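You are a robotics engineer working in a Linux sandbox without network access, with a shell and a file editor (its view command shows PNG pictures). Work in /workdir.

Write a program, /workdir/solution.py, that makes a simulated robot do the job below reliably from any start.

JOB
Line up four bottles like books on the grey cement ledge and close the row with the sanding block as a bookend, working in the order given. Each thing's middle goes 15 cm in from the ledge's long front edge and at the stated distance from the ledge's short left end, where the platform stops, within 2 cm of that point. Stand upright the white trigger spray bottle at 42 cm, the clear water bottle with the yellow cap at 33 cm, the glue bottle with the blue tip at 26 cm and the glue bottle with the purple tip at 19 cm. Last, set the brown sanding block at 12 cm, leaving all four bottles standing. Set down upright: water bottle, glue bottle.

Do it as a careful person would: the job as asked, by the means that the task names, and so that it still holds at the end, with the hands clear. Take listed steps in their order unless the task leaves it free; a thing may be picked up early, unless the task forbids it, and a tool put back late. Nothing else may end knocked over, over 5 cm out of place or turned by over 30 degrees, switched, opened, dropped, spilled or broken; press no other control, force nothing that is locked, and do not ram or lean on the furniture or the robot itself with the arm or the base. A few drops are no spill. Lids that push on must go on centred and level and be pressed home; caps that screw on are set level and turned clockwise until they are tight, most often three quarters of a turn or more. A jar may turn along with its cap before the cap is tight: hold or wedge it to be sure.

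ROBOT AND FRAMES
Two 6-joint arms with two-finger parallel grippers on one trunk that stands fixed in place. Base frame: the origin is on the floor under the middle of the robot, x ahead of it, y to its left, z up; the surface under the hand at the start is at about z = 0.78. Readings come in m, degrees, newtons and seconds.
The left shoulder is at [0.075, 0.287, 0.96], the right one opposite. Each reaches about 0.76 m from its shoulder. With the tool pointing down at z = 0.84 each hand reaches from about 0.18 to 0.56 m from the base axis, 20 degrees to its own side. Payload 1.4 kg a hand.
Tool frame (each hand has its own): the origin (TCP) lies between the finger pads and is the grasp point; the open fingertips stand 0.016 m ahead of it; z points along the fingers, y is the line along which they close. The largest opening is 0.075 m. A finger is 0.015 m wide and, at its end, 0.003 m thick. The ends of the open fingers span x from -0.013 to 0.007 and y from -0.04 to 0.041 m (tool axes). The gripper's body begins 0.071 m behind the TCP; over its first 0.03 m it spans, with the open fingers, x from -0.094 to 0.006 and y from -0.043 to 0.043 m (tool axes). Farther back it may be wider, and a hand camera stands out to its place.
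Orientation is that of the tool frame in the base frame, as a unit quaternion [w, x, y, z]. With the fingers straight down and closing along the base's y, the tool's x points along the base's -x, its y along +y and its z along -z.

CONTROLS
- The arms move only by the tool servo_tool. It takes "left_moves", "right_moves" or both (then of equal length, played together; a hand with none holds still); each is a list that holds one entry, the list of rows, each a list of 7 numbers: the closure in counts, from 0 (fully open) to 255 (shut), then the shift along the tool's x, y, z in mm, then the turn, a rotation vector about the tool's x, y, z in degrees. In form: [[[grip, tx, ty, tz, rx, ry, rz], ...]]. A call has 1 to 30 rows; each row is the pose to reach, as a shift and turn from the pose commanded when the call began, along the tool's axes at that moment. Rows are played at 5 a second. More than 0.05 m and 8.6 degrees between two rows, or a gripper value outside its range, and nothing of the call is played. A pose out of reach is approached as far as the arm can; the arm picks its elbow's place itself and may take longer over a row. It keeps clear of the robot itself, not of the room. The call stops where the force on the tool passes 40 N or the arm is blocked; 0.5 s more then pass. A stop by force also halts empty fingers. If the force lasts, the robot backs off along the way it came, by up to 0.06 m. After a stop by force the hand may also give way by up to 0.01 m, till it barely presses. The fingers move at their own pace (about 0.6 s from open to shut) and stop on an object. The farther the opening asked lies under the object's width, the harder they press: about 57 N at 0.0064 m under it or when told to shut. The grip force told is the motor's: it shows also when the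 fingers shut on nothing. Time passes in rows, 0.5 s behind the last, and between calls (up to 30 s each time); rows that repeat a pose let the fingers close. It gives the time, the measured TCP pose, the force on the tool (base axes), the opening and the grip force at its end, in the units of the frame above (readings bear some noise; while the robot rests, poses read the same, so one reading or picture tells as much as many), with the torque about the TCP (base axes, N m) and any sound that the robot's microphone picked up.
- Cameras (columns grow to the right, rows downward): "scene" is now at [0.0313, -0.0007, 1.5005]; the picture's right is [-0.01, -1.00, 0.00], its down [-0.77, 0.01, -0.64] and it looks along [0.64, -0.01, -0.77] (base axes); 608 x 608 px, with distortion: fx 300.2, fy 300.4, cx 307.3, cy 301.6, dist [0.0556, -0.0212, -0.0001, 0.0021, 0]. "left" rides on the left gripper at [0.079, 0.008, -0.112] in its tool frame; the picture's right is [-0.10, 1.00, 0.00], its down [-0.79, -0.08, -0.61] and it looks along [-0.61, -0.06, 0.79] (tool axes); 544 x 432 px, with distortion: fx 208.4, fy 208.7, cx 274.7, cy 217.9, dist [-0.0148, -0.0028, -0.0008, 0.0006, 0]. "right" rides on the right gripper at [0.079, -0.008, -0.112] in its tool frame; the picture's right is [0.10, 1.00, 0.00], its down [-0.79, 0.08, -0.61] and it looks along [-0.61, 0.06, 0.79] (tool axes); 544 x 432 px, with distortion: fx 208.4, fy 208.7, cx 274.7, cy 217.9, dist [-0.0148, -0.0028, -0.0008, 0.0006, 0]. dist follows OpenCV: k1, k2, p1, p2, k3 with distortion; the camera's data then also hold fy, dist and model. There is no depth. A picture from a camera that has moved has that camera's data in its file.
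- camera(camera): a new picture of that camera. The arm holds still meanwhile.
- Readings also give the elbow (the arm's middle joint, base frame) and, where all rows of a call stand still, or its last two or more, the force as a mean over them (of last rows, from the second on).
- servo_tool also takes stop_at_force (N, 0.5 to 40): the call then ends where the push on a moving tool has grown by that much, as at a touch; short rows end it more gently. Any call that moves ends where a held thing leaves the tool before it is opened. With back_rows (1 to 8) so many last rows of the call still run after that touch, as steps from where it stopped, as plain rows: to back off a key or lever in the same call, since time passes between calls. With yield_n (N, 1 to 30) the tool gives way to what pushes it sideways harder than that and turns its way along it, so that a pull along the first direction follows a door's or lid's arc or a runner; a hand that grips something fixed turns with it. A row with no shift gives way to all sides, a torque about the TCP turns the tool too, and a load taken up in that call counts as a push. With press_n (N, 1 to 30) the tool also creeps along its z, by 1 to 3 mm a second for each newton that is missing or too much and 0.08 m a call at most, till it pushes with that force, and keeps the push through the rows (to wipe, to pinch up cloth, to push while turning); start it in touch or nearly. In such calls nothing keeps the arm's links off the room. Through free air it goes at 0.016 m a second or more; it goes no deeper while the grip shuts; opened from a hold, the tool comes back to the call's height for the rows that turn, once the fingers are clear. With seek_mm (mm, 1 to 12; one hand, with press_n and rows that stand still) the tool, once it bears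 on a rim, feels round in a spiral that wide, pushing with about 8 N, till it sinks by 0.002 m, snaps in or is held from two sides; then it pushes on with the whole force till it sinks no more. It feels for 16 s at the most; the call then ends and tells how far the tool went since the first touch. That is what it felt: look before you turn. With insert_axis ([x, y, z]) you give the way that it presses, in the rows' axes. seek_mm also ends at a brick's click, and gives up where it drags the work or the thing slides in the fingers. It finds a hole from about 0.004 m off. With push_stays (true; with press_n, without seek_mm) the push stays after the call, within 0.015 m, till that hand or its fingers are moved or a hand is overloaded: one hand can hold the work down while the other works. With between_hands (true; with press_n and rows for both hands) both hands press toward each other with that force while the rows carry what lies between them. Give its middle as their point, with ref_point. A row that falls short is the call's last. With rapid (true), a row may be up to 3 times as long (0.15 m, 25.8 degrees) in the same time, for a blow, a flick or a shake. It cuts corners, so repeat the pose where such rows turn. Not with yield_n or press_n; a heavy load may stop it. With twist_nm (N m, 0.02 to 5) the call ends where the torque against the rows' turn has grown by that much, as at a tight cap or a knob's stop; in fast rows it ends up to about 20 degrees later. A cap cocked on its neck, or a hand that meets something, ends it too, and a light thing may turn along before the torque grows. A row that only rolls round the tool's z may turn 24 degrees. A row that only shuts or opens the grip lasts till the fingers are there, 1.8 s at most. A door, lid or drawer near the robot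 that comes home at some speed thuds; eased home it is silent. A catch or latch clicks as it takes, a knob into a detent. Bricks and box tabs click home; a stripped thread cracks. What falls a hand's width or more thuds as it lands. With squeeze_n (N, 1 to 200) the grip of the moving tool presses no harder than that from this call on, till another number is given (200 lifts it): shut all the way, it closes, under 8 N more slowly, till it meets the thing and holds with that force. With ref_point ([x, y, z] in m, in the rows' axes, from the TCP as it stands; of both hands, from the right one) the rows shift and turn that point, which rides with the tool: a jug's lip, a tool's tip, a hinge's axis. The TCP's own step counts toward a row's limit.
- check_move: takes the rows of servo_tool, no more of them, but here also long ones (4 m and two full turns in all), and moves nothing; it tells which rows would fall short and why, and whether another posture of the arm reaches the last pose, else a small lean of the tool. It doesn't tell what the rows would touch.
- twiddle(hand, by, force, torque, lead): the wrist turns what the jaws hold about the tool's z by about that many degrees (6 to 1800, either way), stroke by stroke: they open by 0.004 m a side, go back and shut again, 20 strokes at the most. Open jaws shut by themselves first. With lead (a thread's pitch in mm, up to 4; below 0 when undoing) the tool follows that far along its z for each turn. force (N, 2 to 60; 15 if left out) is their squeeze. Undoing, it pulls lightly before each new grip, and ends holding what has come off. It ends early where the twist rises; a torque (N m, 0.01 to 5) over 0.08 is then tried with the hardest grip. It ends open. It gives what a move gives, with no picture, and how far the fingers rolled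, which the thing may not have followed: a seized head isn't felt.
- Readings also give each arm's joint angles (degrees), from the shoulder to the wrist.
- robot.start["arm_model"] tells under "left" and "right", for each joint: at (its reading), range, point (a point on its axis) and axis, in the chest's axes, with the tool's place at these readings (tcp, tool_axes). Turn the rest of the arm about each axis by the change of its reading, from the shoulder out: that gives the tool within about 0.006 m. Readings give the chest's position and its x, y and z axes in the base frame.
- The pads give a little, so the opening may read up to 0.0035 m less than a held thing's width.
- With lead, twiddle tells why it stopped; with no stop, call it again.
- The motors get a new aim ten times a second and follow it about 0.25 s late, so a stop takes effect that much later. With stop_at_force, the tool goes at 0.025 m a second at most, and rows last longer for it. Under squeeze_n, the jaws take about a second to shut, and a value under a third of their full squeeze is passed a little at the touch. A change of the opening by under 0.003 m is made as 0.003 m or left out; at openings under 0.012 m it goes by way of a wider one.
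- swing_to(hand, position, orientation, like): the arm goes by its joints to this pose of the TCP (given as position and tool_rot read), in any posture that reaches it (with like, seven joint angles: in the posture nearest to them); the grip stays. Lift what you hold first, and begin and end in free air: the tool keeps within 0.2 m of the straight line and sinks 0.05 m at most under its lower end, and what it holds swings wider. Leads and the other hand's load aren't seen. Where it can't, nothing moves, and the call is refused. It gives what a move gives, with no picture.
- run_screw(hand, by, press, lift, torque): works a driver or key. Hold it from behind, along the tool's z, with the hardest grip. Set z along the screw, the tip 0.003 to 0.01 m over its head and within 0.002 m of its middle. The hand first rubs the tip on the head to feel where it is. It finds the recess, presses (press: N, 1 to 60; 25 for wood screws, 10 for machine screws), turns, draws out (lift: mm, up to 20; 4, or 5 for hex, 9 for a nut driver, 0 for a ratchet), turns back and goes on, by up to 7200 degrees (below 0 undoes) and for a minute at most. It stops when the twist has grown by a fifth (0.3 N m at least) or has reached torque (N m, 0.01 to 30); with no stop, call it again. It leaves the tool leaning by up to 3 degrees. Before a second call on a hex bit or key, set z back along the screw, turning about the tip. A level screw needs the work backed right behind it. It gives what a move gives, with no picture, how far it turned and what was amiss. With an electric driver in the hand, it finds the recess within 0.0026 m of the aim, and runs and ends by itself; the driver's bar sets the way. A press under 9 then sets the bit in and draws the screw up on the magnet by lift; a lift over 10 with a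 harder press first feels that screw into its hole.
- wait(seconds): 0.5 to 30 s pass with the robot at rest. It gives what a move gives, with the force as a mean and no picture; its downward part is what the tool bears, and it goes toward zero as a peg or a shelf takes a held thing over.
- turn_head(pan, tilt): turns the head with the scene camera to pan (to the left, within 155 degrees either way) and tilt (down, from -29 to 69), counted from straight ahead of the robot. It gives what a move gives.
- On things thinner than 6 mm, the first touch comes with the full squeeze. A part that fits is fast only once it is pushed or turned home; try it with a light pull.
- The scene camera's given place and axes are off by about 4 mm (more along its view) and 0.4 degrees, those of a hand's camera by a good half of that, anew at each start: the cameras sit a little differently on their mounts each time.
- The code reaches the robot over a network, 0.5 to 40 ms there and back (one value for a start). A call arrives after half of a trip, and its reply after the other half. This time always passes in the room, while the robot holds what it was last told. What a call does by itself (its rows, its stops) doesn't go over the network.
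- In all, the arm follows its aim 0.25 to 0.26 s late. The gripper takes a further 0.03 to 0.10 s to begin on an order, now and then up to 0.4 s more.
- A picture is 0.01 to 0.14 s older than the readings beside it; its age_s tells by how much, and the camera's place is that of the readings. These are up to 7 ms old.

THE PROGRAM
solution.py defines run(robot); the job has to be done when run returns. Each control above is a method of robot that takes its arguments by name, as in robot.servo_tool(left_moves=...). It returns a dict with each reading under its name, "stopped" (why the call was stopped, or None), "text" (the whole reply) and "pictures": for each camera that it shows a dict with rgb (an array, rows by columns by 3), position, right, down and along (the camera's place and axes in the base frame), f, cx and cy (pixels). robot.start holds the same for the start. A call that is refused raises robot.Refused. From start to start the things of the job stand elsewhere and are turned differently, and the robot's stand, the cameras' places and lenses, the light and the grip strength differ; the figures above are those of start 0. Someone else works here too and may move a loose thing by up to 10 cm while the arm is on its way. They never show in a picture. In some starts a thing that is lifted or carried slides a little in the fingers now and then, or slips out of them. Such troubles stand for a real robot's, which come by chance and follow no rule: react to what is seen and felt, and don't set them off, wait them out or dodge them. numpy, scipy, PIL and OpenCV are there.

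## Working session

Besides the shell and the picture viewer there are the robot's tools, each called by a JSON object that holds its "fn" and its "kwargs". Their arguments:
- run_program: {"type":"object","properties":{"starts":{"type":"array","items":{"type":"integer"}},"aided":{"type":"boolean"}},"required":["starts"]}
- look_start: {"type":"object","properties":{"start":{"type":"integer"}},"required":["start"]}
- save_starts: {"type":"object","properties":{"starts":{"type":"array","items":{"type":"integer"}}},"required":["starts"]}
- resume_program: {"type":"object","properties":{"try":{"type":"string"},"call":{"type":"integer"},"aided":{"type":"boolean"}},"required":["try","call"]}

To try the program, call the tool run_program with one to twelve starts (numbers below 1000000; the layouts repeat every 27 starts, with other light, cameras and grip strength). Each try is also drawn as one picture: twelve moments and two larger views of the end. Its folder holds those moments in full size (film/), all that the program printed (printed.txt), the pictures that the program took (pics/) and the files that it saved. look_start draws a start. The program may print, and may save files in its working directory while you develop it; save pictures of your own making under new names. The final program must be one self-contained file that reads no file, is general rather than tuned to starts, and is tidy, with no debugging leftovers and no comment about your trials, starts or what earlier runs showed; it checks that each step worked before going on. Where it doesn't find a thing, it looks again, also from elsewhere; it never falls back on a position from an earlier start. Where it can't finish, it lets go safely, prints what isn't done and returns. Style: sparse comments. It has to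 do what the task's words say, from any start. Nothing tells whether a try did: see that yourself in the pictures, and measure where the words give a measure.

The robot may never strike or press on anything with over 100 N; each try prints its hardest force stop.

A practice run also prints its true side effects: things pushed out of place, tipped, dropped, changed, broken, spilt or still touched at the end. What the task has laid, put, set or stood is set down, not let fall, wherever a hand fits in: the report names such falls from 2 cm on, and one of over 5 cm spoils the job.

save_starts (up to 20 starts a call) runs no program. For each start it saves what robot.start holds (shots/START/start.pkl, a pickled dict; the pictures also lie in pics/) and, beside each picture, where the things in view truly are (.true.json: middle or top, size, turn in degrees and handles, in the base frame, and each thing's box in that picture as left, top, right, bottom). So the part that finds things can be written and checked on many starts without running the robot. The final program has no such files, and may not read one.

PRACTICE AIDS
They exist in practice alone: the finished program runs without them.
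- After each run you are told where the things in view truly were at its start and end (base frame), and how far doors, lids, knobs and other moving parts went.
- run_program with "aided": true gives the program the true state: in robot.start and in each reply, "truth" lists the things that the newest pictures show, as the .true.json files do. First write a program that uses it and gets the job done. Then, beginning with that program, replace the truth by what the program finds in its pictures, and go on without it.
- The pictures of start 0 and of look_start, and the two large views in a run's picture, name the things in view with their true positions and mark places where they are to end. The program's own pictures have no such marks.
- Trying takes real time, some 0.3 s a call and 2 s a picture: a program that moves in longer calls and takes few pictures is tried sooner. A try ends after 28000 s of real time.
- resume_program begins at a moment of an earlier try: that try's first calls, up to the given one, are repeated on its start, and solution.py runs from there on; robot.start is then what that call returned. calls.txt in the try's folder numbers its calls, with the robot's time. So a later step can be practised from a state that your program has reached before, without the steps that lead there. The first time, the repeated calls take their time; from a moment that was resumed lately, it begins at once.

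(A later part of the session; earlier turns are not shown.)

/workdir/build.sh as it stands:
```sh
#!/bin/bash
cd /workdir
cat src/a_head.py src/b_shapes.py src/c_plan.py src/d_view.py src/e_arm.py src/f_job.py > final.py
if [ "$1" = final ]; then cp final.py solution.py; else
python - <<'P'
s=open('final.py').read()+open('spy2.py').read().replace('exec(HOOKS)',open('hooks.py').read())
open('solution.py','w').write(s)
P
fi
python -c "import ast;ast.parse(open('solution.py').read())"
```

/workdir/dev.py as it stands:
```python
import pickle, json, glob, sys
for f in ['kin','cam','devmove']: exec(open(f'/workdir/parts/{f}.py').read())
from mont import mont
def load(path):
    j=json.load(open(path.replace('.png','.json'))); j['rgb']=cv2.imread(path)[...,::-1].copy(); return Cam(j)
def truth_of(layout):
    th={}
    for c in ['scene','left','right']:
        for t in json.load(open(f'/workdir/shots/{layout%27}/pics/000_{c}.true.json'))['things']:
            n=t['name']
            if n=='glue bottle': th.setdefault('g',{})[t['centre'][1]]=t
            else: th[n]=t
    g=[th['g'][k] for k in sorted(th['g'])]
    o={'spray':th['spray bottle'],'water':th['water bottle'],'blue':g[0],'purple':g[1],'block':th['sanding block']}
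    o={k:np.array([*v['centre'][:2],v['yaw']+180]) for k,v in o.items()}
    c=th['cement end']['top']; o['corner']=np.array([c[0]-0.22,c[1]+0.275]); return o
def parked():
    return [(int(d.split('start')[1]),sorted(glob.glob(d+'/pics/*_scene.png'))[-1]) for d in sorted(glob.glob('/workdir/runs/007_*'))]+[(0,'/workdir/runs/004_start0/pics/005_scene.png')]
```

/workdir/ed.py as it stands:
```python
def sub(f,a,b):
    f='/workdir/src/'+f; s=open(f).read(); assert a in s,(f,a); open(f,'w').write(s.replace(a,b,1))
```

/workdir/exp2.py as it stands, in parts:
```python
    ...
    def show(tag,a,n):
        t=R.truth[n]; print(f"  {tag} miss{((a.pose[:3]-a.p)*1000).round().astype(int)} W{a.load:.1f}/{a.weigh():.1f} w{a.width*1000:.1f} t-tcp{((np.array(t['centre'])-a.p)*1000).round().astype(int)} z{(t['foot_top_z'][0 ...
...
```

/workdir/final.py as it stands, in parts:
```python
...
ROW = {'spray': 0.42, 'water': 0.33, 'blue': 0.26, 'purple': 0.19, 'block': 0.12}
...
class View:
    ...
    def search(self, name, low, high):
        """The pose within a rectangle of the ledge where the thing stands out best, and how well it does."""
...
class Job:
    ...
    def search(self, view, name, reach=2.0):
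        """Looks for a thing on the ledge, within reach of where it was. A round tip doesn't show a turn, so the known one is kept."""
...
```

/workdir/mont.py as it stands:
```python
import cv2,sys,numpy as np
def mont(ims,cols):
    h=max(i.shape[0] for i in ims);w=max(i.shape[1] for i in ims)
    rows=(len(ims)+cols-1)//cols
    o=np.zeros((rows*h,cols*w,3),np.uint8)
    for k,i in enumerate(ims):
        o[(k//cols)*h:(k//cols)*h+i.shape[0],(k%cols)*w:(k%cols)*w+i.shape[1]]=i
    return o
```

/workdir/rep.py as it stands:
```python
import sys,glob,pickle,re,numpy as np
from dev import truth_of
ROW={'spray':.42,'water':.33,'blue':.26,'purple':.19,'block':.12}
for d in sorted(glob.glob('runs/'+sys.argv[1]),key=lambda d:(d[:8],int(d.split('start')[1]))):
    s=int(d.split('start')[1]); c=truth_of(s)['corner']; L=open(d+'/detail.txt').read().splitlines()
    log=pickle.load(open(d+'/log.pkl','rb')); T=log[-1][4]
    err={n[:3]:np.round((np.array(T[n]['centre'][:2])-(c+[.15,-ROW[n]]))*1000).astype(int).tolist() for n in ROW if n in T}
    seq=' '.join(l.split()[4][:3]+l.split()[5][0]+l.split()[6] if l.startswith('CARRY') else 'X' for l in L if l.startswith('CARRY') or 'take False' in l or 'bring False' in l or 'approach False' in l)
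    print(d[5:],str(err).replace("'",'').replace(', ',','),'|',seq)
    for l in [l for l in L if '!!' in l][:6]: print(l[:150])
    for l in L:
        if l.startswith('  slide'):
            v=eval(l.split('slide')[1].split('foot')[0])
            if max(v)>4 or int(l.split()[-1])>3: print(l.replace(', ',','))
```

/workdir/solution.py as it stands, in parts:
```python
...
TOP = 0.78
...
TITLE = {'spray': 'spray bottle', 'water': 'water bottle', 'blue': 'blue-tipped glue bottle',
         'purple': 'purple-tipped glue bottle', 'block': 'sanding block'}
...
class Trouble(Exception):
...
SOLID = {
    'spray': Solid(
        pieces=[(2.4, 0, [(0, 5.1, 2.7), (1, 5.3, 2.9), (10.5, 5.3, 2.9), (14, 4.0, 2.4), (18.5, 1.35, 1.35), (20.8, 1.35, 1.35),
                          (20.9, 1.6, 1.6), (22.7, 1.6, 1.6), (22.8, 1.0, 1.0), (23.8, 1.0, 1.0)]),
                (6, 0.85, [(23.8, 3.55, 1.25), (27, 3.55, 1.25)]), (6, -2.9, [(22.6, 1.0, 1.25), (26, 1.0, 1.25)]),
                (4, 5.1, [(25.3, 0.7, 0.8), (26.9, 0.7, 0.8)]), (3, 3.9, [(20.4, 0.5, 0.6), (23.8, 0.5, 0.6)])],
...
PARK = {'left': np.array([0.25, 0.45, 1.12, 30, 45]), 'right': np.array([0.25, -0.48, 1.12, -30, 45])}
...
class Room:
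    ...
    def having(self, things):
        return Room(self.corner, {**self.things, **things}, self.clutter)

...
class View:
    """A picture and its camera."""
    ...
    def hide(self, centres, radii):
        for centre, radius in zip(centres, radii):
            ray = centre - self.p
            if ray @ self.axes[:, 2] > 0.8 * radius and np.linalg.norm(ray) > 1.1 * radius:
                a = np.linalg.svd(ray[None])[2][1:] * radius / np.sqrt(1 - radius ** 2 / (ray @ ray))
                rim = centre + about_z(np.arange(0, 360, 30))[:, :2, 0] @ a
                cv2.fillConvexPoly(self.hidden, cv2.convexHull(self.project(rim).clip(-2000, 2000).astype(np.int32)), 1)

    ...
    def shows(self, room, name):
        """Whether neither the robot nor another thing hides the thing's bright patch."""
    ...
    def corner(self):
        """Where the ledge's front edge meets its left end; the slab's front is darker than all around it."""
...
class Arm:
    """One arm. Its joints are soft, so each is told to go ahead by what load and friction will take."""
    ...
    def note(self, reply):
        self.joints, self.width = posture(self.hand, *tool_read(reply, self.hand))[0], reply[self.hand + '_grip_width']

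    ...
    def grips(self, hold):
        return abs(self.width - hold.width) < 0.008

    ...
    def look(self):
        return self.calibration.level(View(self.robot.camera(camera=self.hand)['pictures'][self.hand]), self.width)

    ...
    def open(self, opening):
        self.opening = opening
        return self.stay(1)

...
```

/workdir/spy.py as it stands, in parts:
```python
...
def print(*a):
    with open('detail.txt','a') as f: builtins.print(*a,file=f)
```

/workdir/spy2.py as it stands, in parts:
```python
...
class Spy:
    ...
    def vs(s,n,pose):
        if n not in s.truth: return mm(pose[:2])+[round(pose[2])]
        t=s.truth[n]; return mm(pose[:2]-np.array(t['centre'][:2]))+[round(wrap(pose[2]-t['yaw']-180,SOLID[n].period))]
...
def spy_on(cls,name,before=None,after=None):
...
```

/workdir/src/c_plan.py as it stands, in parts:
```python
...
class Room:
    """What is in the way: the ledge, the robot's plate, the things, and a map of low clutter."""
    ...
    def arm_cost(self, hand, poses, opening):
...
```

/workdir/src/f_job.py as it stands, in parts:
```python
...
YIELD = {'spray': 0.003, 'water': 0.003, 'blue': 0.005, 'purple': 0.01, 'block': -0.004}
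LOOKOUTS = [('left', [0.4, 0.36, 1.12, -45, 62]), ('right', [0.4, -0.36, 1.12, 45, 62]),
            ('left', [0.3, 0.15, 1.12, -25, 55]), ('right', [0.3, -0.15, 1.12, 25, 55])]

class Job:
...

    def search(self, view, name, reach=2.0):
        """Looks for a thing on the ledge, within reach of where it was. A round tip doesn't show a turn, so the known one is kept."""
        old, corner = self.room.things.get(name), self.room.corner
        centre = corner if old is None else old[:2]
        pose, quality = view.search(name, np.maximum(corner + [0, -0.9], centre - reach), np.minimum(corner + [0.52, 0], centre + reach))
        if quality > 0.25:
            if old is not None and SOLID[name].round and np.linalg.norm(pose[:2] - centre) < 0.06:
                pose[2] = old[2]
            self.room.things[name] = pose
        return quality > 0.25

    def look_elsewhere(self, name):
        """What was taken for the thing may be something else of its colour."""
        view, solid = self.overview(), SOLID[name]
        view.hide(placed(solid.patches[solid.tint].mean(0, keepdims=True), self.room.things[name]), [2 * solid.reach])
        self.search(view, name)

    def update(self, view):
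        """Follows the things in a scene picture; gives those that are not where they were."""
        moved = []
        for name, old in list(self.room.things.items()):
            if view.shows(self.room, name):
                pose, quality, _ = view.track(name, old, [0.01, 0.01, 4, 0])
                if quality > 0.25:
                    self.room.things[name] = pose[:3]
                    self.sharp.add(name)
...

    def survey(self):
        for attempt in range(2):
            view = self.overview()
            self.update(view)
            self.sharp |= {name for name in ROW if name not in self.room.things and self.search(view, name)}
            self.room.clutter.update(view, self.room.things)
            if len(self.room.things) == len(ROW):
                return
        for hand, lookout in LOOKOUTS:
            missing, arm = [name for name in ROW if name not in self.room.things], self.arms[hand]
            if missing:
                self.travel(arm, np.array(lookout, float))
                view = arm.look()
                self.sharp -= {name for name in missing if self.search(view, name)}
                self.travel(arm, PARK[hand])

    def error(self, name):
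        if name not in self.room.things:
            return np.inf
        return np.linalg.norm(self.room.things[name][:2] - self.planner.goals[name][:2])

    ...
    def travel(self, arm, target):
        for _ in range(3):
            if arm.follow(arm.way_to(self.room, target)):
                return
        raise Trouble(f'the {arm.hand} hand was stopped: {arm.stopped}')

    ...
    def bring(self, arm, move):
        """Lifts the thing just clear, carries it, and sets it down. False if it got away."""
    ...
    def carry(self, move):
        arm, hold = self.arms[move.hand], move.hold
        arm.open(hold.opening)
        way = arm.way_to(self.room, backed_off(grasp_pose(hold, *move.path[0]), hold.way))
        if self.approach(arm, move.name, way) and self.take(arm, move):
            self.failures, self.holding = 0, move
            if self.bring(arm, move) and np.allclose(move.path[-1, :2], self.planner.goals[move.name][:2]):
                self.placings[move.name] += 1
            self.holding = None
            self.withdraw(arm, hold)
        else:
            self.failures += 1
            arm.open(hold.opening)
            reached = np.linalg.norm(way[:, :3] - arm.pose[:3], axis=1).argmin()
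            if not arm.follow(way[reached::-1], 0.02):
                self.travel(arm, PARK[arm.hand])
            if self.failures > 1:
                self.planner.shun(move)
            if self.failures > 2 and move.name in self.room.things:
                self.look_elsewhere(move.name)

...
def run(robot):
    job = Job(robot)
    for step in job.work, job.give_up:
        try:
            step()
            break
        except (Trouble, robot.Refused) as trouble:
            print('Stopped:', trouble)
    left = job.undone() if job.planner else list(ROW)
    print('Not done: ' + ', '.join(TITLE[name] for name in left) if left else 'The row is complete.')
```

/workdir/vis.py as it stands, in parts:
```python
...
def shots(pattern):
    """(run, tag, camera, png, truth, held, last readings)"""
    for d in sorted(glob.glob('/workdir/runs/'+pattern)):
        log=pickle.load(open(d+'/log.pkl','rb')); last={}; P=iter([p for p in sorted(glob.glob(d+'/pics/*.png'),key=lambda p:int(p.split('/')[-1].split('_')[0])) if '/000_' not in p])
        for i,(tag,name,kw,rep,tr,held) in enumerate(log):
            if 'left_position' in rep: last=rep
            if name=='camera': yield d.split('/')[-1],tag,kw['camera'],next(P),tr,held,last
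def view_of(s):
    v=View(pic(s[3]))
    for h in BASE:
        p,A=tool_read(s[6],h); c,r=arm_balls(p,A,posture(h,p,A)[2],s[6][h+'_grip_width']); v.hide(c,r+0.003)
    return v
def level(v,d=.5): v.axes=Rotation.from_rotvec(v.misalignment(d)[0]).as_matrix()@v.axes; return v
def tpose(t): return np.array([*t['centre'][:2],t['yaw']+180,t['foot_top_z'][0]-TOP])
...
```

```bash
cd /workdir && cat > meas.py <<'P'
import sys,numpy as np
from dev import truth_of
D=[.42,.33,.26,.19,.12]
for l in sys.stdin:
    s,*v=l.split(); c=truth_of(int(s))['corner']; p=np.array(v,float).reshape(5,2)/1000
    e=np.linalg.norm(p-[c+[.15,-d] for d in D],axis=1)*1000; print(s,e.round().astype(int),'max',round(e.max()))
P
python meas.py <<'E'
1000 437 -17 437 76 441 143 439 204 442 292
1004 539 -65 540 27 539 95 540 162 544 243
1009 488 -62 494 24 493 99 496 160 495 244
1013 486 -62 489 31 488 97 487 163 493 244
1018 486 -65 491 27 488 92 485 160 487 238
1022 493 -13 492 76 491 151 492 211 497 293
E
cat > ends.py <<'P'
import cv2,numpy as np,glob,sys
ims=[]
for d in sorted(glob.glob('/workdir/runs/'+sys.argv[1])):
    p=sorted(glob.glob(d+'/pics/*_scene.png'),key=lambda p:int(p.split('/')[-1].split('_')[0]))[-1]
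    im=cv2.resize(cv2.imread(p)[210:380,130:400],None,fx=2,fy=2,interpolation=cv2.INTER_CUBIC); cv2.putText(im,d.split('start')[1],(5,20),0,.7,(0,255,255),2); ims.append(im)
while len(ims)%3: ims.append(ims[0]*0)
cv2.imwrite('/workdir/v/a.png',np.vstack([np.hstack(ims[i:i+3]) for i in range(0,len(ims),3)]))
P
python ends.py '021_*'; ls runs/021_start1018; head -30 runs/021_start1018/calls.txt; grep -il "left the tool" -r runs/021_* | head
```

```text
1000 [ 4  3  2 11  7] max 11
1004 [1 2 1 3 9] max 9
1009 [ 4  4  5  8 10] max 10
1013 [5 6 3 4 9] max 9
1018 [4 2 4 7 4] max 7
1022 [ 4  2  6  4 11] max 11
calls.txt
film
film.png
pics
printed.txt
solution.py
1 1.4 s servo_tool
2 5.4 s servo_tool
3 6.5 s servo_tool
4 7.5 s servo_tool
5 7.5 s camera
6 8.8 s servo_tool
7 12.1 s servo_tool
8 13.3 s servo_tool
9 13.3 s camera
10 14.5 s turn_head
11 14.5 s camera
12 14.7 s camera
13 29.9 s servo_tool
14 34.3 s servo_tool
15 34.3 s camera
16 34.7 s camera
17 36.8 s servo_tool
18 36.8 s camera
19 37.1 s camera
20 38.5 s servo_tool
21 40.1 s servo_tool
22 40.1 s camera
23 41.5 s servo_tool
24 42.5 s servo_tool
25 43.4 s servo_tool
26 45.0 s servo_tool
27 46.4 s servo_tool
28 48.4 s servo_tool
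29 49.5 s servo_tool
30 50.5 s servo_tool
```

View /workdir/v/a.png

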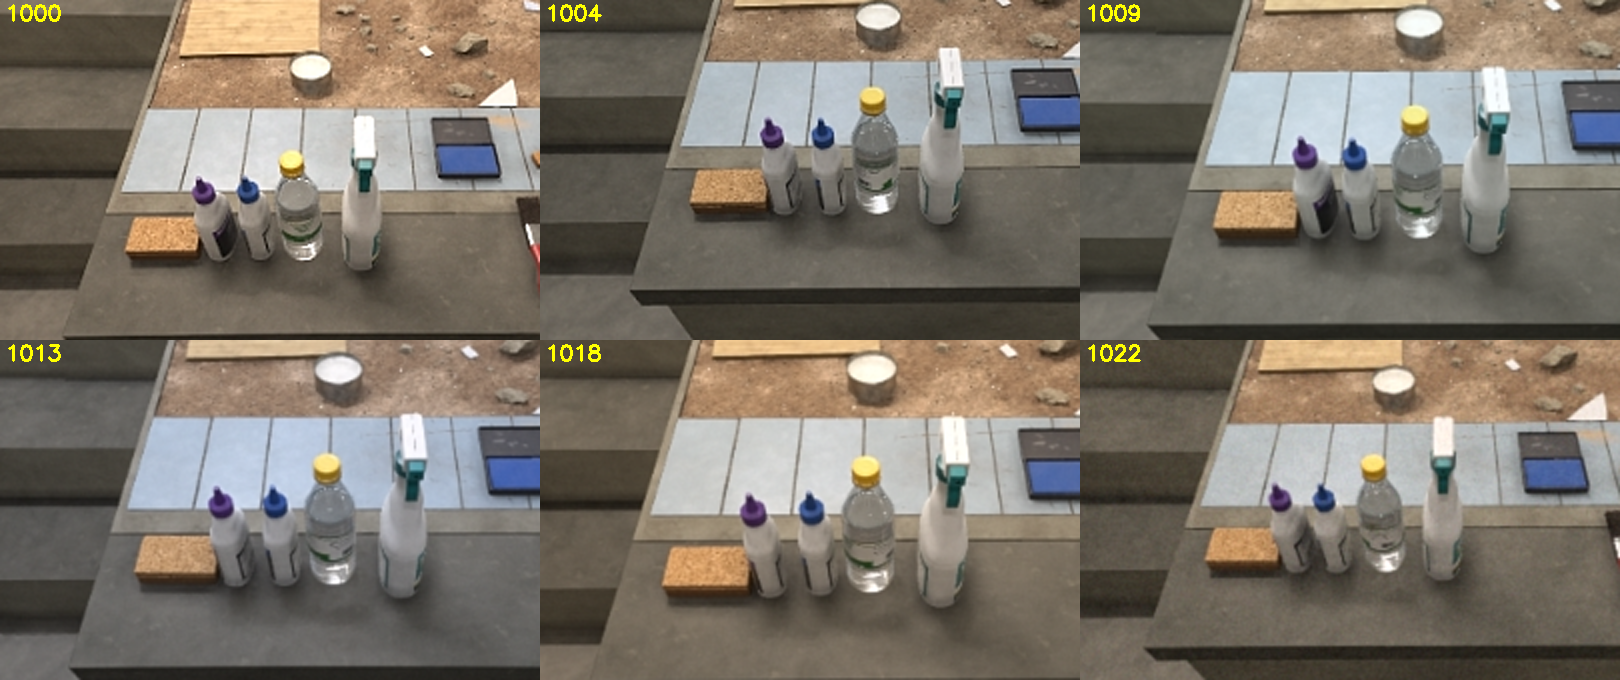

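```bash
cd /workdir && python - <<'P'
from ed import sub
sub('f_job.py','''            if self.bring(arm, move) and np.allclose(move.path[-1, :2], self.planner.goals[move.name][:2]):
                self.placings[move.name] += 1
''','''            if not self.bring(arm, move):
                print(f'The {TITLE[move.name]} ' + ('was set down early.' if arm.grips(hold) else 'slipped out of the fingers.'))
            elif np.allclose(move.path[-1, :2], self.planner.goals[move.name][:2]):
                self.placings[move.name] += 1
''')
sub('f_job.py','''            self.failures += 1
''','''            self.failures += 1
            print(f'The {TITLE[move.name]} was not taken; looking again.')
''')
sub('f_job.py',"except (Trouble, robot.Refused) as trouble:","except Exception as trouble:")
P
./build.sh && cat >> solution.py <<'P'


MODE=[None]
_jb=Job.begin
def _b(self):
    _jb(self); MODE[0]='give' if self.room.corner[0]<0.31 else 'look'; note('MODE',MODE[0])
Job.begin=_b
_st=Arm.settle
def _settle(self,*a,**k):
    if MODE[0]=='give' and SPY.held=='spray' and SPY.tag.endswith('bring'):
        MODE[0]='done'; raise Trouble('test')
    return _st(self,*a,**k)
Arm.settle=_settle
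BLIND={'blue','block','water'}
_se=Job.search
def _search(self,view,name,*a):
    if MODE[0]=='look' and view.far and name in BLIND: return False
    r=_se(self,view,name,*a)
    if not view.far: note('lookout search',name,r,r and SPY.vs(name,self.room.things[name]))
    return r
Job.search=_search
_sh=View.shows
View.shows=lambda v,room,name: False if (MODE[0]=='look' and v.far and name in BLIND) else _sh(v,room,name)
_br=Job.bring
def _bring(self,arm,move):
    BLIND.discard(move.name); return _br(self,arm,move)
Job.bring=_bring
P
```

```text
(no output)
```

{"fn": "run_program", "kwargs": {"starts": [1,19,22,4], "aided": true}}

```text
start 1: the program ran to its end; ended at 160 s after 98 calls; force stops 0; side effects: none; picture: runs/022_start1/film.png
truly, at the start (base frame, m): spray bottle middle [0.466, -0.203, 0.915], turned -90.0 degrees; cement end top [0.51, 0.13, 0.78], turned -90.0 degrees; water bottle middle [0.57, -0.07, 0.886], turned -90.0 degrees; glue bottle middle [0.58, 0.04, 0.867], turned -90.0 degrees; glue bottle middle [0.58, 0.15, 0.867], turned -90.0 degrees; sanding block middle [0.337, 0.098, 0.795], turned -90.0 degrees; paint brush middle [0.43, -0.3, 0.788], turned 0.0 degrees; spray bottle trigger middle [0.466, -0.167, 1.005], turned to -0.0 degrees (shut 0.0, open 20.0); rubber stamp middle [0.61, -0.36, 0.819], turned -75.0 degrees; ink pad middle [0.64, -0.21, 0.788], turned -90.0 degrees; lid middle [0.57, -0.07, 0.99], turned -90.0 degrees; tile shard middle [0.791, -0.297, 0.775], turned -90.0 degrees; mortar lump middle [0.797, -0.226, 0.783], turned -90.0 degrees
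truly, at the end (base frame, m): spray bottle middle [0.442, -0.088, 0.915], turned -30.0 degrees; cement end top [0.51, 0.13, 0.78], turned -90.0 degrees; water bottle middle [0.57, -0.07, 0.886], turned -90.0 degrees; glue bottle middle [0.531, 0.22, 0.868], turned -135.0 degrees; glue bottle middle [0.58, 0.15, 0.867], turned -90.0 degrees; sanding block middle [0.376, 0.341, 0.795], turned -58.0 degrees; paint brush middle [0.43, -0.3, 0.788], turned 0.0 degrees
truly, parts that move: spray bottle trigger turns from 0 (shut) to 20 (open) degrees: -0 at the start, -0 to -0 on the way, -0 at the end
Stopped: test
Not done: spray bottle, water bottle, blue-tipped glue bottle, purple-tipped glue bottle, sanding block
calls 98 time 160 cpu 32

start 19: the program ran to its end; ended at 471 s after 315 calls; force stops 0; side effects: none; picture: runs/022_start19/film.png
truly, at the start (base frame, m): spray bottle middle [0.502, -0.191, 0.915], turned -90.0 degrees; cement end top [0.56, 0.08, 0.78], turned -90.0 degrees; water bottle middle [0.603, -0.133, 0.886], turned -91.0 degrees; glue bottle middle [0.63, -0.01, 0.867], turned -90.0 degrees; glue bottle middle [0.63, 0.1, 0.867], turned -90.0 degrees; sanding block middle [0.399, 0.062, 0.795], turned -90.0 degrees; paint brush middle [0.48, -0.35, 0.788], turned 0.0 degrees; spray bottle trigger middle [0.502, -0.155, 1.005], turned to -0.0 degrees (shut 0.0, open 20.0); lid middle [0.603, -0.133, 0.99], turned -91.0 degrees
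truly, at the end (base frame, m): spray bottle middle [0.487, -0.067, 0.915], turned 0.0 degrees; cement end top [0.56, 0.08, 0.78], turned -90.0 degrees; water bottle middle [0.489, 0.027, 0.886], turned -150.0 degrees; glue bottle middle [0.489, 0.093, 0.868], turned -174.0 degrees; glue bottle middle [0.491, 0.16, 0.868], turned -10.0 degrees; sanding block middle [0.489, 0.242, 0.795], turned -90.0 degrees; paint brush middle [0.48, -0.35, 0.788], turned 0.0 degrees
truly, parts that move: spray bottle trigger turns from 0 (shut) to 20 (open) degrees: -0 at the start, -0 to -0 on the way, -0 at the end
The row is complete.
calls 315 time 471 cpu 61

start 22: the program ran to its end; ended at 347 s after 233 calls; force stops 0; side effects: none; picture: runs/022_start22/film.png
truly, at the start (base frame, m): spray bottle middle [0.431, -0.161, 0.915], turned -90.0 degrees; cement end top [0.56, 0.13, 0.78], turned -90.0 degrees; water bottle middle [0.692, -0.037, 0.886], turned -180.0 degrees; glue bottle middle [0.63, 0.04, 0.867], turned -90.0 degrees; glue bottle middle [0.63, 0.15, 0.867], turned -90.0 degrees; sanding block middle [0.4, 0.216, 0.795], turned -90.0 degrees; paint brush middle [0.48, -0.3, 0.788], turned 0.0 degrees; spray bottle trigger middle [0.431, -0.125, 1.005], turned to -0.0 degrees (shut 0.0, open 20.0); rubber stamp middle [0.66, -0.36, 0.819], turned -75.0 degrees; ink pad middle [0.69, -0.21, 0.788], turned -90.0 degrees; lid middle [0.692, -0.037, 0.99], turned -180.0 degrees; tile shard middle [0.841, -0.297, 0.775], turned -90.0 degrees
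truly, at the end (base frame, m): spray bottle middle [0.481, -0.012, 0.915], turned -1.0 degrees; water bottle middle [0.487, 0.082, 0.886], turned -163.0 degrees; glue bottle middle [0.491, 0.148, 0.867], turned -174.0 degrees; glue bottle middle [0.489, 0.215, 0.868], turned 170.0 degrees; sanding block middle [0.4, 0.216, 0.795], turned -90.0 degrees; paint brush middle [0.48, -0.3, 0.788], turned 0.0 degrees
truly, parts that move: spray bottle trigger turns from 0 (shut) to 20 (open) degrees: -0 at the start, -0 to -0 on the way, -0 at the end
Stopped: no way was found to bring the sanding block
Not done: sanding block
calls 233 time 347 cpu 44

start 4: the program ran to its end; ended at 149 s after 92 calls; force stops 0; side effects: none; picture: runs/022_start4/film.png
truly, at the start (base frame, m): spray bottle middle [0.447, -0.252, 0.915], turned -90.0 degrees; cement end top [0.51, 0.08, 0.78], turned -90.0 degrees; water bottle middle [0.622, -0.125, 0.886], turned -86.0 degrees; glue bottle middle [0.58, -0.01, 0.867], turned -90.0 degrees; glue bottle middle [0.58, 0.1, 0.867], turned -90.0 degrees; sanding block middle [0.322, 0.059, 0.795], turned -90.0 degrees; spray bottle trigger middle [0.447, -0.215, 1.005], turned to -0.0 degrees (shut 0.0, open 20.0); paint brush middle [0.43, -0.35, 0.788], turned 0.0 degrees; rubber stamp middle [0.61, -0.41, 0.819], turned -75.0 degrees; lid middle [0.622, -0.125, 0.99], turned -86.0 degrees
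truly, at the end (base frame, m): spray bottle middle [0.435, -0.137, 0.915], turned -28.0 degrees; cement end top [0.51, 0.08, 0.78], turned -90.0 degrees; water bottle middle [0.622, -0.125, 0.886], turned -86.0 degrees; glue bottle middle [0.529, 0.173, 0.868], turned -122.0 degrees; glue bottle middle [0.58, 0.1, 0.867], turned -90.0 degrees; sanding block middle [0.322, 0.059, 0.795], turned -90.0 degrees; paint brush middle [0.43, -0.35, 0.788], turned 0.0 degrees; spray bottle trigger middle [0.403, -0.12, 1.005], turned to -0.0 degrees (shut 0.0, open 20.0)
truly, parts that move: spray bottle trigger turns from 0 (shut) to 20 (open) degrees: -0 at the start, -0 to -0 on the way, -0 at the end
The blue-tipped glue bottle slipped out of the fingers.
Stopped: test
Not done: spray bottle, water bottle, blue-tipped glue bottle, purple-tipped glue bottle, sanding block
calls 92 time 149 cpu 35
```

```bash
cd /workdir && for s in 19 22; do grep 'lookout' runs/022_start$s/detail.txt; grep -m1 survey runs/022_start$s/detail.txt; done; ls runs/022_start22/pics | grep png | head -16 | tr '\n' ' '; python - <<'P'
import cv2,numpy as np,glob
ims=[]
for s in 19,22:
    P=[p for p in sorted(glob.glob(f'/workdir/runs/022_start{s}/pics/*.png')) if 'scene' not in p and 12<int(p.split('/')[-1][:3])<40][:3]
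    print(P); r=[cv2.imread(p) for p in P]; r+= [r[0]*0]*(3-len(r)); ims.append(np.hstack(r))
cv2.imwrite('/workdir/v/a.png',np.vstack(ims))
P
```

```text
lookout search water False False
lookout search blue True [7, -11, -5]
lookout search block False False
lookout search water False False
lookout search block True [11, 20, 3]
lookout search water True [22, -6, 1]
survey t38 {'spray': [5, -3, 1], 'purple': [6, 0, 10], 'blue': [7, -11, -5], 'block': [11, 20, 3], 'water': [22, -6, 1]} err {}
lookout search water False False
lookout search blue True [5, -7, -5]
lookout search block True [469, -369, 40]
lookout search water False False
lookout search water True [8, -7, 0]
survey t40 {'spray': [3, -4, 0], 'purple': [5, 2, 10], 'blue': [5, -7, -5], 'block': [469, -369, 40], 'water': [8, -7, 0]} err {}
000_left.png 000_right.png 000_scene.png 007_left.png 013_right.png 015_scene.png 016_scene.png 017_scene.png 019_left.png 023_right.png 027_left.png 033_scene.png 034_left.png 037_scene.png 038_left.png 044_left.png ['/workdir/runs/022_start19/pics/017_left.png', '/workdir/runs/022_start19/pics/021_right.png', '/workdir/runs/022_start19/pics/025_left.png']
['/workdir/runs/022_start22/pics/013_right.png', '/workdir/runs/022_start22/pics/019_left.png', '/workdir/runs/022_start22/pics/023_right.png']
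```

View /workdir/v/a.png

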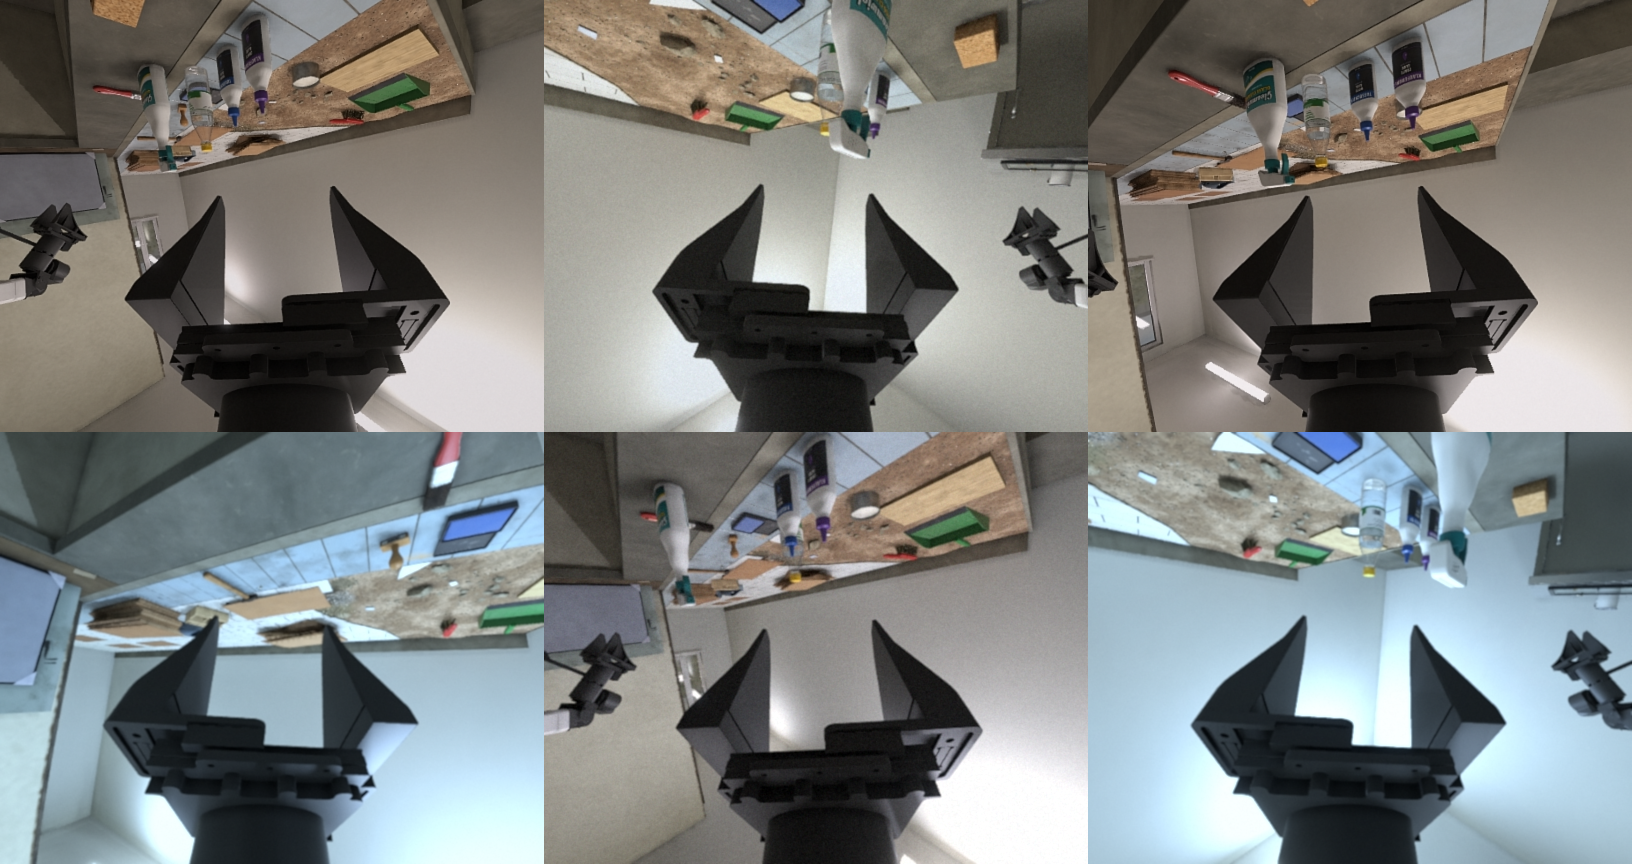

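```bash
cd /workdir && cat > t30.py <<'P'
from vis import *
from dev import truth_of
for s in shots('022_start[12][92]'):
    if s[2]!='scene' and s[1].startswith('/survey'):
        l=int(s[0].split('start')[1]); c=truth_of(l)['corner']; v=level(view_of(s),3); o=[]
        for n in ROW:
            pose,q=v.search(n,c+[0,-.9],c+[.52,0]); o.append(f"{n} {np.linalg.norm(pose[:2]-tpose(s[4][n])[:2])*1000:.0f} q{q:.2f}")
        print(s[3][-13:],o)
R=Room(np.array([.29,.405]),{})
for hand,p in [('left',[.4,.36,1.12,-45]),('right',[.4,-.36,1.12,45]),('left',[.3,.15,1.12,-25]),('right',[.3,-.15,1.12,25]),('left',[.38,.4,1.1,-45]),('left',[.3,.15,1.1,-25])]:
    print(hand,p,R.arm_cost(hand,np.array([[*p,q] for q in (20,25,30,35,40,45,50)],float),.075).round(1))
P
python t30.py
```

```text
/017_left.png ['spray 32 q0.42', 'water 9 q0.11', 'blue 8 q0.27', 'purple 7 q0.32', 'block 646 q0.09']
021_right.png ['spray 2 q0.49', 'water 25 q-0.00', 'blue 569 q-0.00', 'purple 21 q0.19', 'block 12 q0.93']
/025_left.png ['spray 31 q0.63', 'water 20 q0.46', 'blue 16 q0.46', 'purple 17 q0.60', 'block 666 q0.59']
/019_left.png ['spray 22 q0.45', 'water 29 q0.20', 'blue 15 q0.25', 'purple 13 q0.46', 'block 599 q0.43']
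023_right.png ['spray 9 q0.63', 'water 8 q0.24', 'blue 375 q0.37', 'purple 6 q0.16', 'block 6 q0.89']
/027_left.png ['spray 5 q0.69', 'water 7 q0.29', 'blue 7 q0.38', 'purple 8 q0.57', 'block 716 q-0.17']
left [0.4, 0.36, 1.12, -45] [381.9 283.2 205.6 136.8  74.3  16.    3. ]
right [0.4, -0.36, 1.12, 45] [381.9 283.2 205.6 136.8  74.3  16.    3. ]
left [0.3, 0.15, 1.12, -25] [102.3  10.1   1.4   0.    0.    0.    0. ]
right [0.3, -0.15, 1.12, 25] [102.3  10.1   1.4   0.    0.    0.    0. ]
left [0.38, 0.4, 1.1, -45] [265.3 215.8 171.1 130.9  94.8  62.2  33.2]
left [0.3, 0.15, 1.1, -25] [21.9  1.9  0.   0.   0.   0.   0. ]
```

```bash
cd /workdir && tail -32 solution.py > test_tail.py && python - <<'P'
from ed import sub
s=open('src/f_job.py').read()
i=s.index('    def search(self, view, name, reach'); j=s.index('    def look_elsewhere')
s=s[:i]+'''    def search(self, view, name, reach=2.0, least=0.25):
        """Looks for a thing within reach of where it was; gives how well it matches, 0 if it isn't found."""
        old, corner = self.room.things.get(name), self.room.corner
        centre = corner if old is None else old[:2]
        pose, quality = view.search(name, np.maximum(corner + [0, -0.9], centre - reach), np.minimum(corner + [0.52, 0], centre + reach))
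        if quality <= least:
            return 0
        if old is not None and SOLID[name].round and np.linalg.norm(pose[:2] - centre) < 0.06:
            pose[2] = old[2]
        self.room.things[name] = pose
        return quality

'''+s[j:]
open('src/f_job.py','w').write(s)
sub('f_job.py','''        for hand, lookout in LOOKOUTS:
            missing, arm = [name for name in ROW if name not in self.room.things], self.arms[hand]
            if missing:
                self.travel(arm, np.array(lookout, float))
                view = arm.look()
                self.sharp -= {name for name in missing if self.search(view, name)}
                self.travel(arm, PARK[hand])
''','''        best = {name: 0.2 for name in ROW if name not in self.room.things}
        self.sharp -= set(best)
        for hand, lookout in LOOKOUTS:
            self.travel(self.arms[hand], np.array(lookout, float))
            view = self.arms[hand].look()
            best = {name: self.search(view, name, least=quality) or quality for name, quality in best.items()}
            self.travel(self.arms[hand], PARK[hand])
''')
sub('f_job.py','''[('left', [0.4, 0.36, 1.12, -45, 62]), ('right', [0.4, -0.36, 1.12, 45, 62]),
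            ('left', [0.3, 0.15, 1.12, -25, 55]), ('right', [0.3, -0.15, 1.12, 25, 55])]''','''[('left', [0.4, 0.36, 1.12, -45, 51]), ('right', [0.4, -0.36, 1.12, 45, 51]),
            ('left', [0.3, 0.15, 1.12, -25, 33]), ('right', [0.3, -0.15, 1.12, 25, 33])]''')
P
./build.sh && cat >> solution.py <<'P'


BLIND={'blue','block','water'}
_se=Job.search
def _search(self,view,name,*a,**k):
    if view.far and name in BLIND: return 0
    r=_se(self,view,name,*a,**k)
    if not view.far: note('lookout search',name,round(r,2),r and SPY.vs(name,self.room.things[name]))
    return r
Job.search=_search
_sh=View.shows
View.shows=lambda v,room,name: False if (v.far and name in BLIND) else _sh(v,room,name)
_br=Job.bring
def _bring(self,arm,move):
    BLIND.discard(move.name); return _br(self,arm,move)
Job.bring=_bring
P
```

```text
(no output)
```

{"fn": "run_program", "kwargs": {"starts": [22,4,20], "aided": true}}

```text
start 22: the program ran to its end; ended at 678 s after 434 calls; force stops 0; side effects: none; picture: runs/023_start22/film.png
truly, at the start (base frame, m): spray bottle middle [0.431, -0.161, 0.915], turned -90.0 degrees; cement end top [0.56, 0.13, 0.78], turned -90.0 degrees; water bottle middle [0.692, -0.037, 0.886], turned -180.0 degrees; glue bottle middle [0.63, 0.04, 0.867], turned -90.0 degrees; glue bottle middle [0.63, 0.15, 0.867], turned -90.0 degrees; sanding block middle [0.4, 0.216, 0.795], turned -90.0 degrees; paint brush middle [0.48, -0.3, 0.788], turned 0.0 degrees; spray bottle trigger middle [0.431, -0.125, 1.005], turned to -0.0 degrees (shut 0.0, open 20.0); rubber stamp middle [0.66, -0.36, 0.819], turned -75.0 degrees; ink pad middle [0.69, -0.21, 0.788], turned -90.0 degrees; lid middle [0.692, -0.037, 0.99], turned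 -180.0 degrees; tile shard middle [0.841, -0.297, 0.775], turned -90.0 degrees
truly, at the end (base frame, m): spray bottle middle [0.489, -0.009, 0.915], turned -1.0 degrees; water bottle middle [0.489, 0.085, 0.886], turned 151.0 degrees; glue bottle middle [0.63, 0.04, 0.867], turned -90.0 degrees; glue bottle middle [0.63, 0.15, 0.867], turned -90.0 degrees; sanding block middle [0.592, 0.328, 0.795], turned -46.0 degrees; paint brush middle [0.48, -0.3, 0.788], turned 0.0 degrees
truly, parts that move: spray bottle trigger turns from 0 (shut) to 20 (open) degrees: -0 at the start, -0 to -0 on the way, -0 at the end
The blue-tipped glue bottle was not taken; looking again.
The blue-tipped glue bottle was not taken; looking again.
The blue-tipped glue bottle was not taken; looking again.
The blue-tipped glue bottle was not taken; looking again.
The blue-tipped glue bottle was not taken; looking again.
The blue-tipped glue bottle was not taken; looking again.
The blue-tipped glue bottle was not taken; looking again.
The blue-tipped glue bottle was not taken; looking again.
The blue-tipped glue bottle was not taken; looking again.
The blue-tipped glue bottle was not taken; looking again.
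The blue-tipped glue bottle was not taken; looking again.
The blue-tipped glue bottle was not taken; looking again.
The blue-tipped glue bottle was not taken; looking again.
The blue-tipped glue bottle was not taken; looking again.
The blue-tipped glue bottle was not taken; looking again.
The blue-tipped glue bottle was not taken; looking again.
The blue-tipped glue bottle was not taken; looking again.
The blue-tipped glue bottle was not taken; looking again.
The blue-tipped glue bottle was not taken; looking again.
The blue-tipped glue bottle was not taken; looking again.
The blue-tipped glue bottle was not taken; looking again.
The blue-tipped glue bottle was not taken; looking again.
The blue-tipped glue bottle was not taken; looking again.
The blue-tipped glue bottle was not taken; looking again.
The blue-tipped glue bottle was not taken; looking again.
The blue-tipped glue bottle was not taken; looking again.
The blue-tipped glue bottle was not taken; looking again.
Stopped: too many tries
Not done: blue-tipped glue bottle, purple-tipped glue bottle, sanding block
calls 434 time 678 cpu 210

start 4: the program ran to its end; ended at 500 s after 323 calls; force stops 0; side effects: none; picture: runs/023_start4/film.png
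truly, at the start (base frame, m): spray bottle middle [0.447, -0.252, 0.915], turned -90.0 degrees; cement end top [0.51, 0.08, 0.78], turned -90.0 degrees; water bottle middle [0.622, -0.125, 0.886], turned -86.0 degrees; glue bottle middle [0.58, -0.01, 0.867], turned -90.0 degrees; glue bottle middle [0.58, 0.1, 0.867], turned -90.0 degrees; sanding block middle [0.322, 0.059, 0.795], turned -90.0 degrees; spray bottle trigger middle [0.447, -0.215, 1.005], turned to -0.0 degrees (shut 0.0, open 20.0); paint brush middle [0.43, -0.35, 0.788], turned 0.0 degrees; rubber stamp middle [0.61, -0.41, 0.819], turned -75.0 degrees; lid middle [0.622, -0.125, 0.99], turned -86.0 degrees
truly, at the end (base frame, m): spray bottle middle [0.44, -0.06, 0.915], turned -1.0 degrees; cement end top [0.51, 0.08, 0.78], turned -90.0 degrees; water bottle middle [0.434, 0.028, 0.886], turned -83.0 degrees; glue bottle middle [0.442, 0.101, 0.867], turned -172.0 degrees; glue bottle middle [0.438, 0.165, 0.867], turned 175.0 degrees; sanding block middle [0.441, 0.241, 0.795], turned -91.0 degrees; paint brush middle [0.43, -0.35, 0.788], turned 0.0 degrees
truly, parts that move: spray bottle trigger turns from 0 (shut) to 20 (open) degrees: -0 at the start, -0 to -0 on the way, -0 at the end
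The water bottle slipped out of the fingers.
The row is complete.
calls 323 time 500 cpu 75

start 20: the program ran to its end; ended at 716 s after 445 calls; force stops 0; side effects: none; picture: runs/023_start20/film.png
truly, at the start (base frame, m): spray bottle middle [0.566, -0.218, 0.915], turned -90.0 degrees; cement end top [0.61, 0.08, 0.78], turned -90.0 degrees; water bottle middle [0.67, -0.12, 0.886], turned -90.0 degrees; glue bottle middle [0.68, -0.01, 0.867], turned -90.0 degrees; glue bottle middle [0.68, 0.1, 0.867], turned -90.0 degrees; sanding block middle [0.436, 0.131, 0.795], turned -90.0 degrees; paint brush middle [0.53, -0.35, 0.788], turned 0.0 degrees; spray bottle trigger middle [0.566, -0.181, 1.005], turned to -0.0 degrees (shut 0.0, open 20.0)
truly, at the end (base frame, m): spray bottle middle [0.54, -0.067, 0.915], turned 1.0 degrees; cement end top [0.61, 0.08, 0.78], turned -90.0 degrees; water bottle middle [0.54, 0.019, 0.886], turned -134.0 degrees; glue bottle middle [0.68, -0.01, 0.867], turned -90.0 degrees; glue bottle middle [0.68, 0.1, 0.867], turned -90.0 degrees; sanding block middle [0.485, 0.272, 0.795], turned -77.0 degrees; paint brush middle [0.53, -0.35, 0.788], turned 0.0 degrees
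truly, parts that move: spray bottle trigger turns from 0 (shut) to 20 (open) degrees: -0 at the start, -0 to -0 on the way, -0 at the end
The blue-tipped glue bottle was not taken; looking again.
The blue-tipped glue bottle was not taken; looking again.
The blue-tipped glue bottle was not taken; looking again.
The blue-tipped glue bottle was not taken; looking again.
The blue-tipped glue bottle was not taken; looking again.
The blue-tipped glue bottle was not taken; looking again.
The blue-tipped glue bottle was not taken; looking again.
The blue-tipped glue bottle was not taken; looking again.
The blue-tipped glue bottle was not taken; looking again.
The blue-tipped glue bottle was not taken; looking again.
The blue-tipped glue bottle was not taken; looking again.
The blue-tipped glue bottle was not taken; looking again.
The blue-tipped glue bottle was not taken; looking again.
The blue-tipped glue bottle was not taken; looking again.
The blue-tipped glue bottle was not taken; looking again.
The blue-tipped glue bottle was not taken; looking again.
The blue-tipped glue bottle was not taken; looking again.
The blue-tipped glue bottle was not taken; looking again.
The blue-tipped glue bottle was not taken; looking again.
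The blue-tipped glue bottle was not taken; looking again.
The blue-tipped glue bottle was not taken; looking again.
The blue-tipped glue bottle was not taken; looking again.
The blue-tipped glue bottle was not taken; looking again.
The blue-tipped glue bottle was not taken; looking again.
The blue-tipped glue bottle was not taken; looking again.
The blue-tipped glue bottle was not taken; looking again.
Stopped: too many tries
Not done: blue-tipped glue bottle, purple-tipped glue bottle, sanding block
calls 445 time 716 cpu 226
```

```bash
cd /workdir && python rep.py '023_*'; for s in 22 4 20; do grep -m1 survey runs/023_start$s/detail.txt; grep lookout runs/023_start$s/detail.txt | cut -c16- | tr '\n' ';'; echo; done
```

```text
023_start4 {spr: [0,5],wat: [-6,3],blu: [2,6],pur: [-2,0],blo: [1,6]} | watr65 X watr65 blol40 sprr82 sprl62 watl50 blul50 blul50 purl65 purl50 blol40
   !! STOP in /carry/bring/bring/send call 42: stopped in row 2 (right hand): the held thing left the tool; the commanded pose is now the measured one
023_start20 {spr: [0,-2],wat: [0,-6],blu: [140,-105],pur: [140,-65],blo: [-55,37]} | blur78 X blur78 X blur78 X blur78 X blur65 X blur65 X blur78 X blur65 X blur78 X blur65 X blur65 X blur65 X blur65 X blur78 X blur78 X blur50 X blur50 X blur50 X blur50 X blur50 X blur50 X blur50 X blol40 sprr89 sprr62 watr78 blur35 X blur35 X blur35 X blur35 X
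  slide [0,1,2,1,1,2,5,0,0,0,0,0,-2] foot [3,5,8,14,14,12,11,17,14,16,15,0,0] tilt 1
023_start22 {spr: [-1,6],wat: [-1,10],blu: [140,-105],pur: [140,-65],blo: [102,43]} | blol40 sprl62 watr78 blur65 X blur65 X blur65 X blur78 X blur78 X blur65 X blur65 X blur65 X blur78 X blur78 X blur65 X blur65 X blur65 X blur78 X blur50 X blur78 X blur50 X blur50 X blur35 X blur50 X blur35 X blur65 X blur50 X blur50 X blur35 X blur50 X blur50 X
survey t49 {'spray': [2, -2, 0], 'purple': [4, 3, 10], 'water': [9, -7, 0], 'blue': [-109, -358, 30], 'block': [2, 20, 2]} err {}
water 0.33 [6, -8, 0];blue 0.35 [4, -3, -5];block 0 0;water 0 0;blue 0.6 [-109, -358, 30];block 0.9 [-3, -1, 3];water 0.44 [9, -7, 0];blue 0 0;block 0 0;water 0 0;blue 0 0;block 0.96 [2, 20, 2];
survey t47 {'spray': [2, -1, -1], 'purple': [3, 6, 5], 'blue': [-6, 12, -5], 'block': [-8, 14, 0], 'water': [17, -13, -4]} err {}
water 0 0;blue 0.32 [3, -3, -5];block 0.6 [1, 5, 0];water 0.5 [-8, -4, -4];blue 0.47 [-95, -329, -90];block 0.93 [-7, -4, 1];water 0.51 [17, -13, -4];blue 0.6 [10, -5, -5];block 0 0;water 0 0;blue 0.67 [-6, 12, -5];block 0.95 [-8, 14, 0];
survey t46 {'spray': [1, -3, 1], 'purple': [2, -1, 5], 'block': [-5, 14, 1], 'blue': [-134, -333, 25], 'water': [12, -8, 0]} err {}
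water 0 0;blue 0 0;block 0.64 [2, -1, -7];water 0 0;blue 0.54 [-134, -333, 25];block 0.92 [-8, -4, 0];water 0.44 [12, -8, 0];blue 0 0;block 0.94 [2, -6, 1];water 0 0;blue 0 0;block 0.95 [-5, 14, 1];
```

```bash
cd /workdir && python - <<'P'
from ed import sub
s=open('src/f_job.py').read()
i=s.index('    def search(self, view, name, reach'); j=s.index('    def look_elsewhere')
s=s[:i]+'''    def search(self, view, name, reach=2.0):
        """Looks for a thing within reach of where it was. A round tip shows no turn, so the known one is kept."""
        old, (low, high) = self.room.things.get(name), self.room.corner + LEDGE
        centre = low if old is None else old[:2]
        pose, quality = view.search(name, np.maximum(low, centre - reach), np.minimum(high, centre + reach))
        if quality > 0.25:
            if old is not None and SOLID[name].round and np.linalg.norm(pose[:2] - centre) < 0.06:
                pose[2] = old[2]
            self.room.things[name] = pose
        return quality > 0.25

    def look_around(self, scene):
        """Looks with the hands' cameras for what is missing, in places that the scene picture doesn't show."""
        best = {name: 0.2 for name in ROW if name not in self.room.things}
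        self.sharp -= set(best)
        for hand, lookout in LOOKOUTS:
            self.travel(self.arms[hand], np.array(lookout, float))
            view = self.arms[hand].look()
            for name in best:
                pose, quality = view.search(name, *self.room.corner + LEDGE)
                if quality > best[name] and not scene.shows(self.room.having({name: pose}), name):
                    best[name], self.room.things[name] = quality, pose
            self.travel(self.arms[hand], PARK[hand])

'''+s[j:]
i=s.index("        best = {name: 0.2 for name in ROW if name not in self.room.things}",s.index('def survey')); j=s.index('    def error(self')
s=s[:i]+"        self.look_around(view)\n\n"+s[j:]
s=s.replace("LOOKOUTS = [","LEDGE = np.array([[0, -0.9], [0.52, 0]])\nLOOKOUTS = [",1)
open('src/f_job.py','w').write(s)
P
./build.sh && cat >> solution.py <<'P'


BLIND={'blue':(.155,.03),'block':(.02,.065),'water':(.205,.03)}
_ov=Job.overview
def _overview(self):
    v=_ov(self)
    for n,(z,r) in BLIND.items():
        if n in SPY.truth: v.hide([np.r_[SPY.truth[n]['centre'][:2],TOP+z]],[r])
    return v
Job.overview=_overview
spy_on(Job,'look_around',after=lambda j,r,s: note('looked around',{n:SPY.vs(n,p) for n,p in j.room.things.items()}))
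_br=Job.bring
def _bring(self,arm,move):
    BLIND.pop(move.name,0); return _br(self,arm,move)
Job.bring=_bring
P
```

```text
(no output)
```

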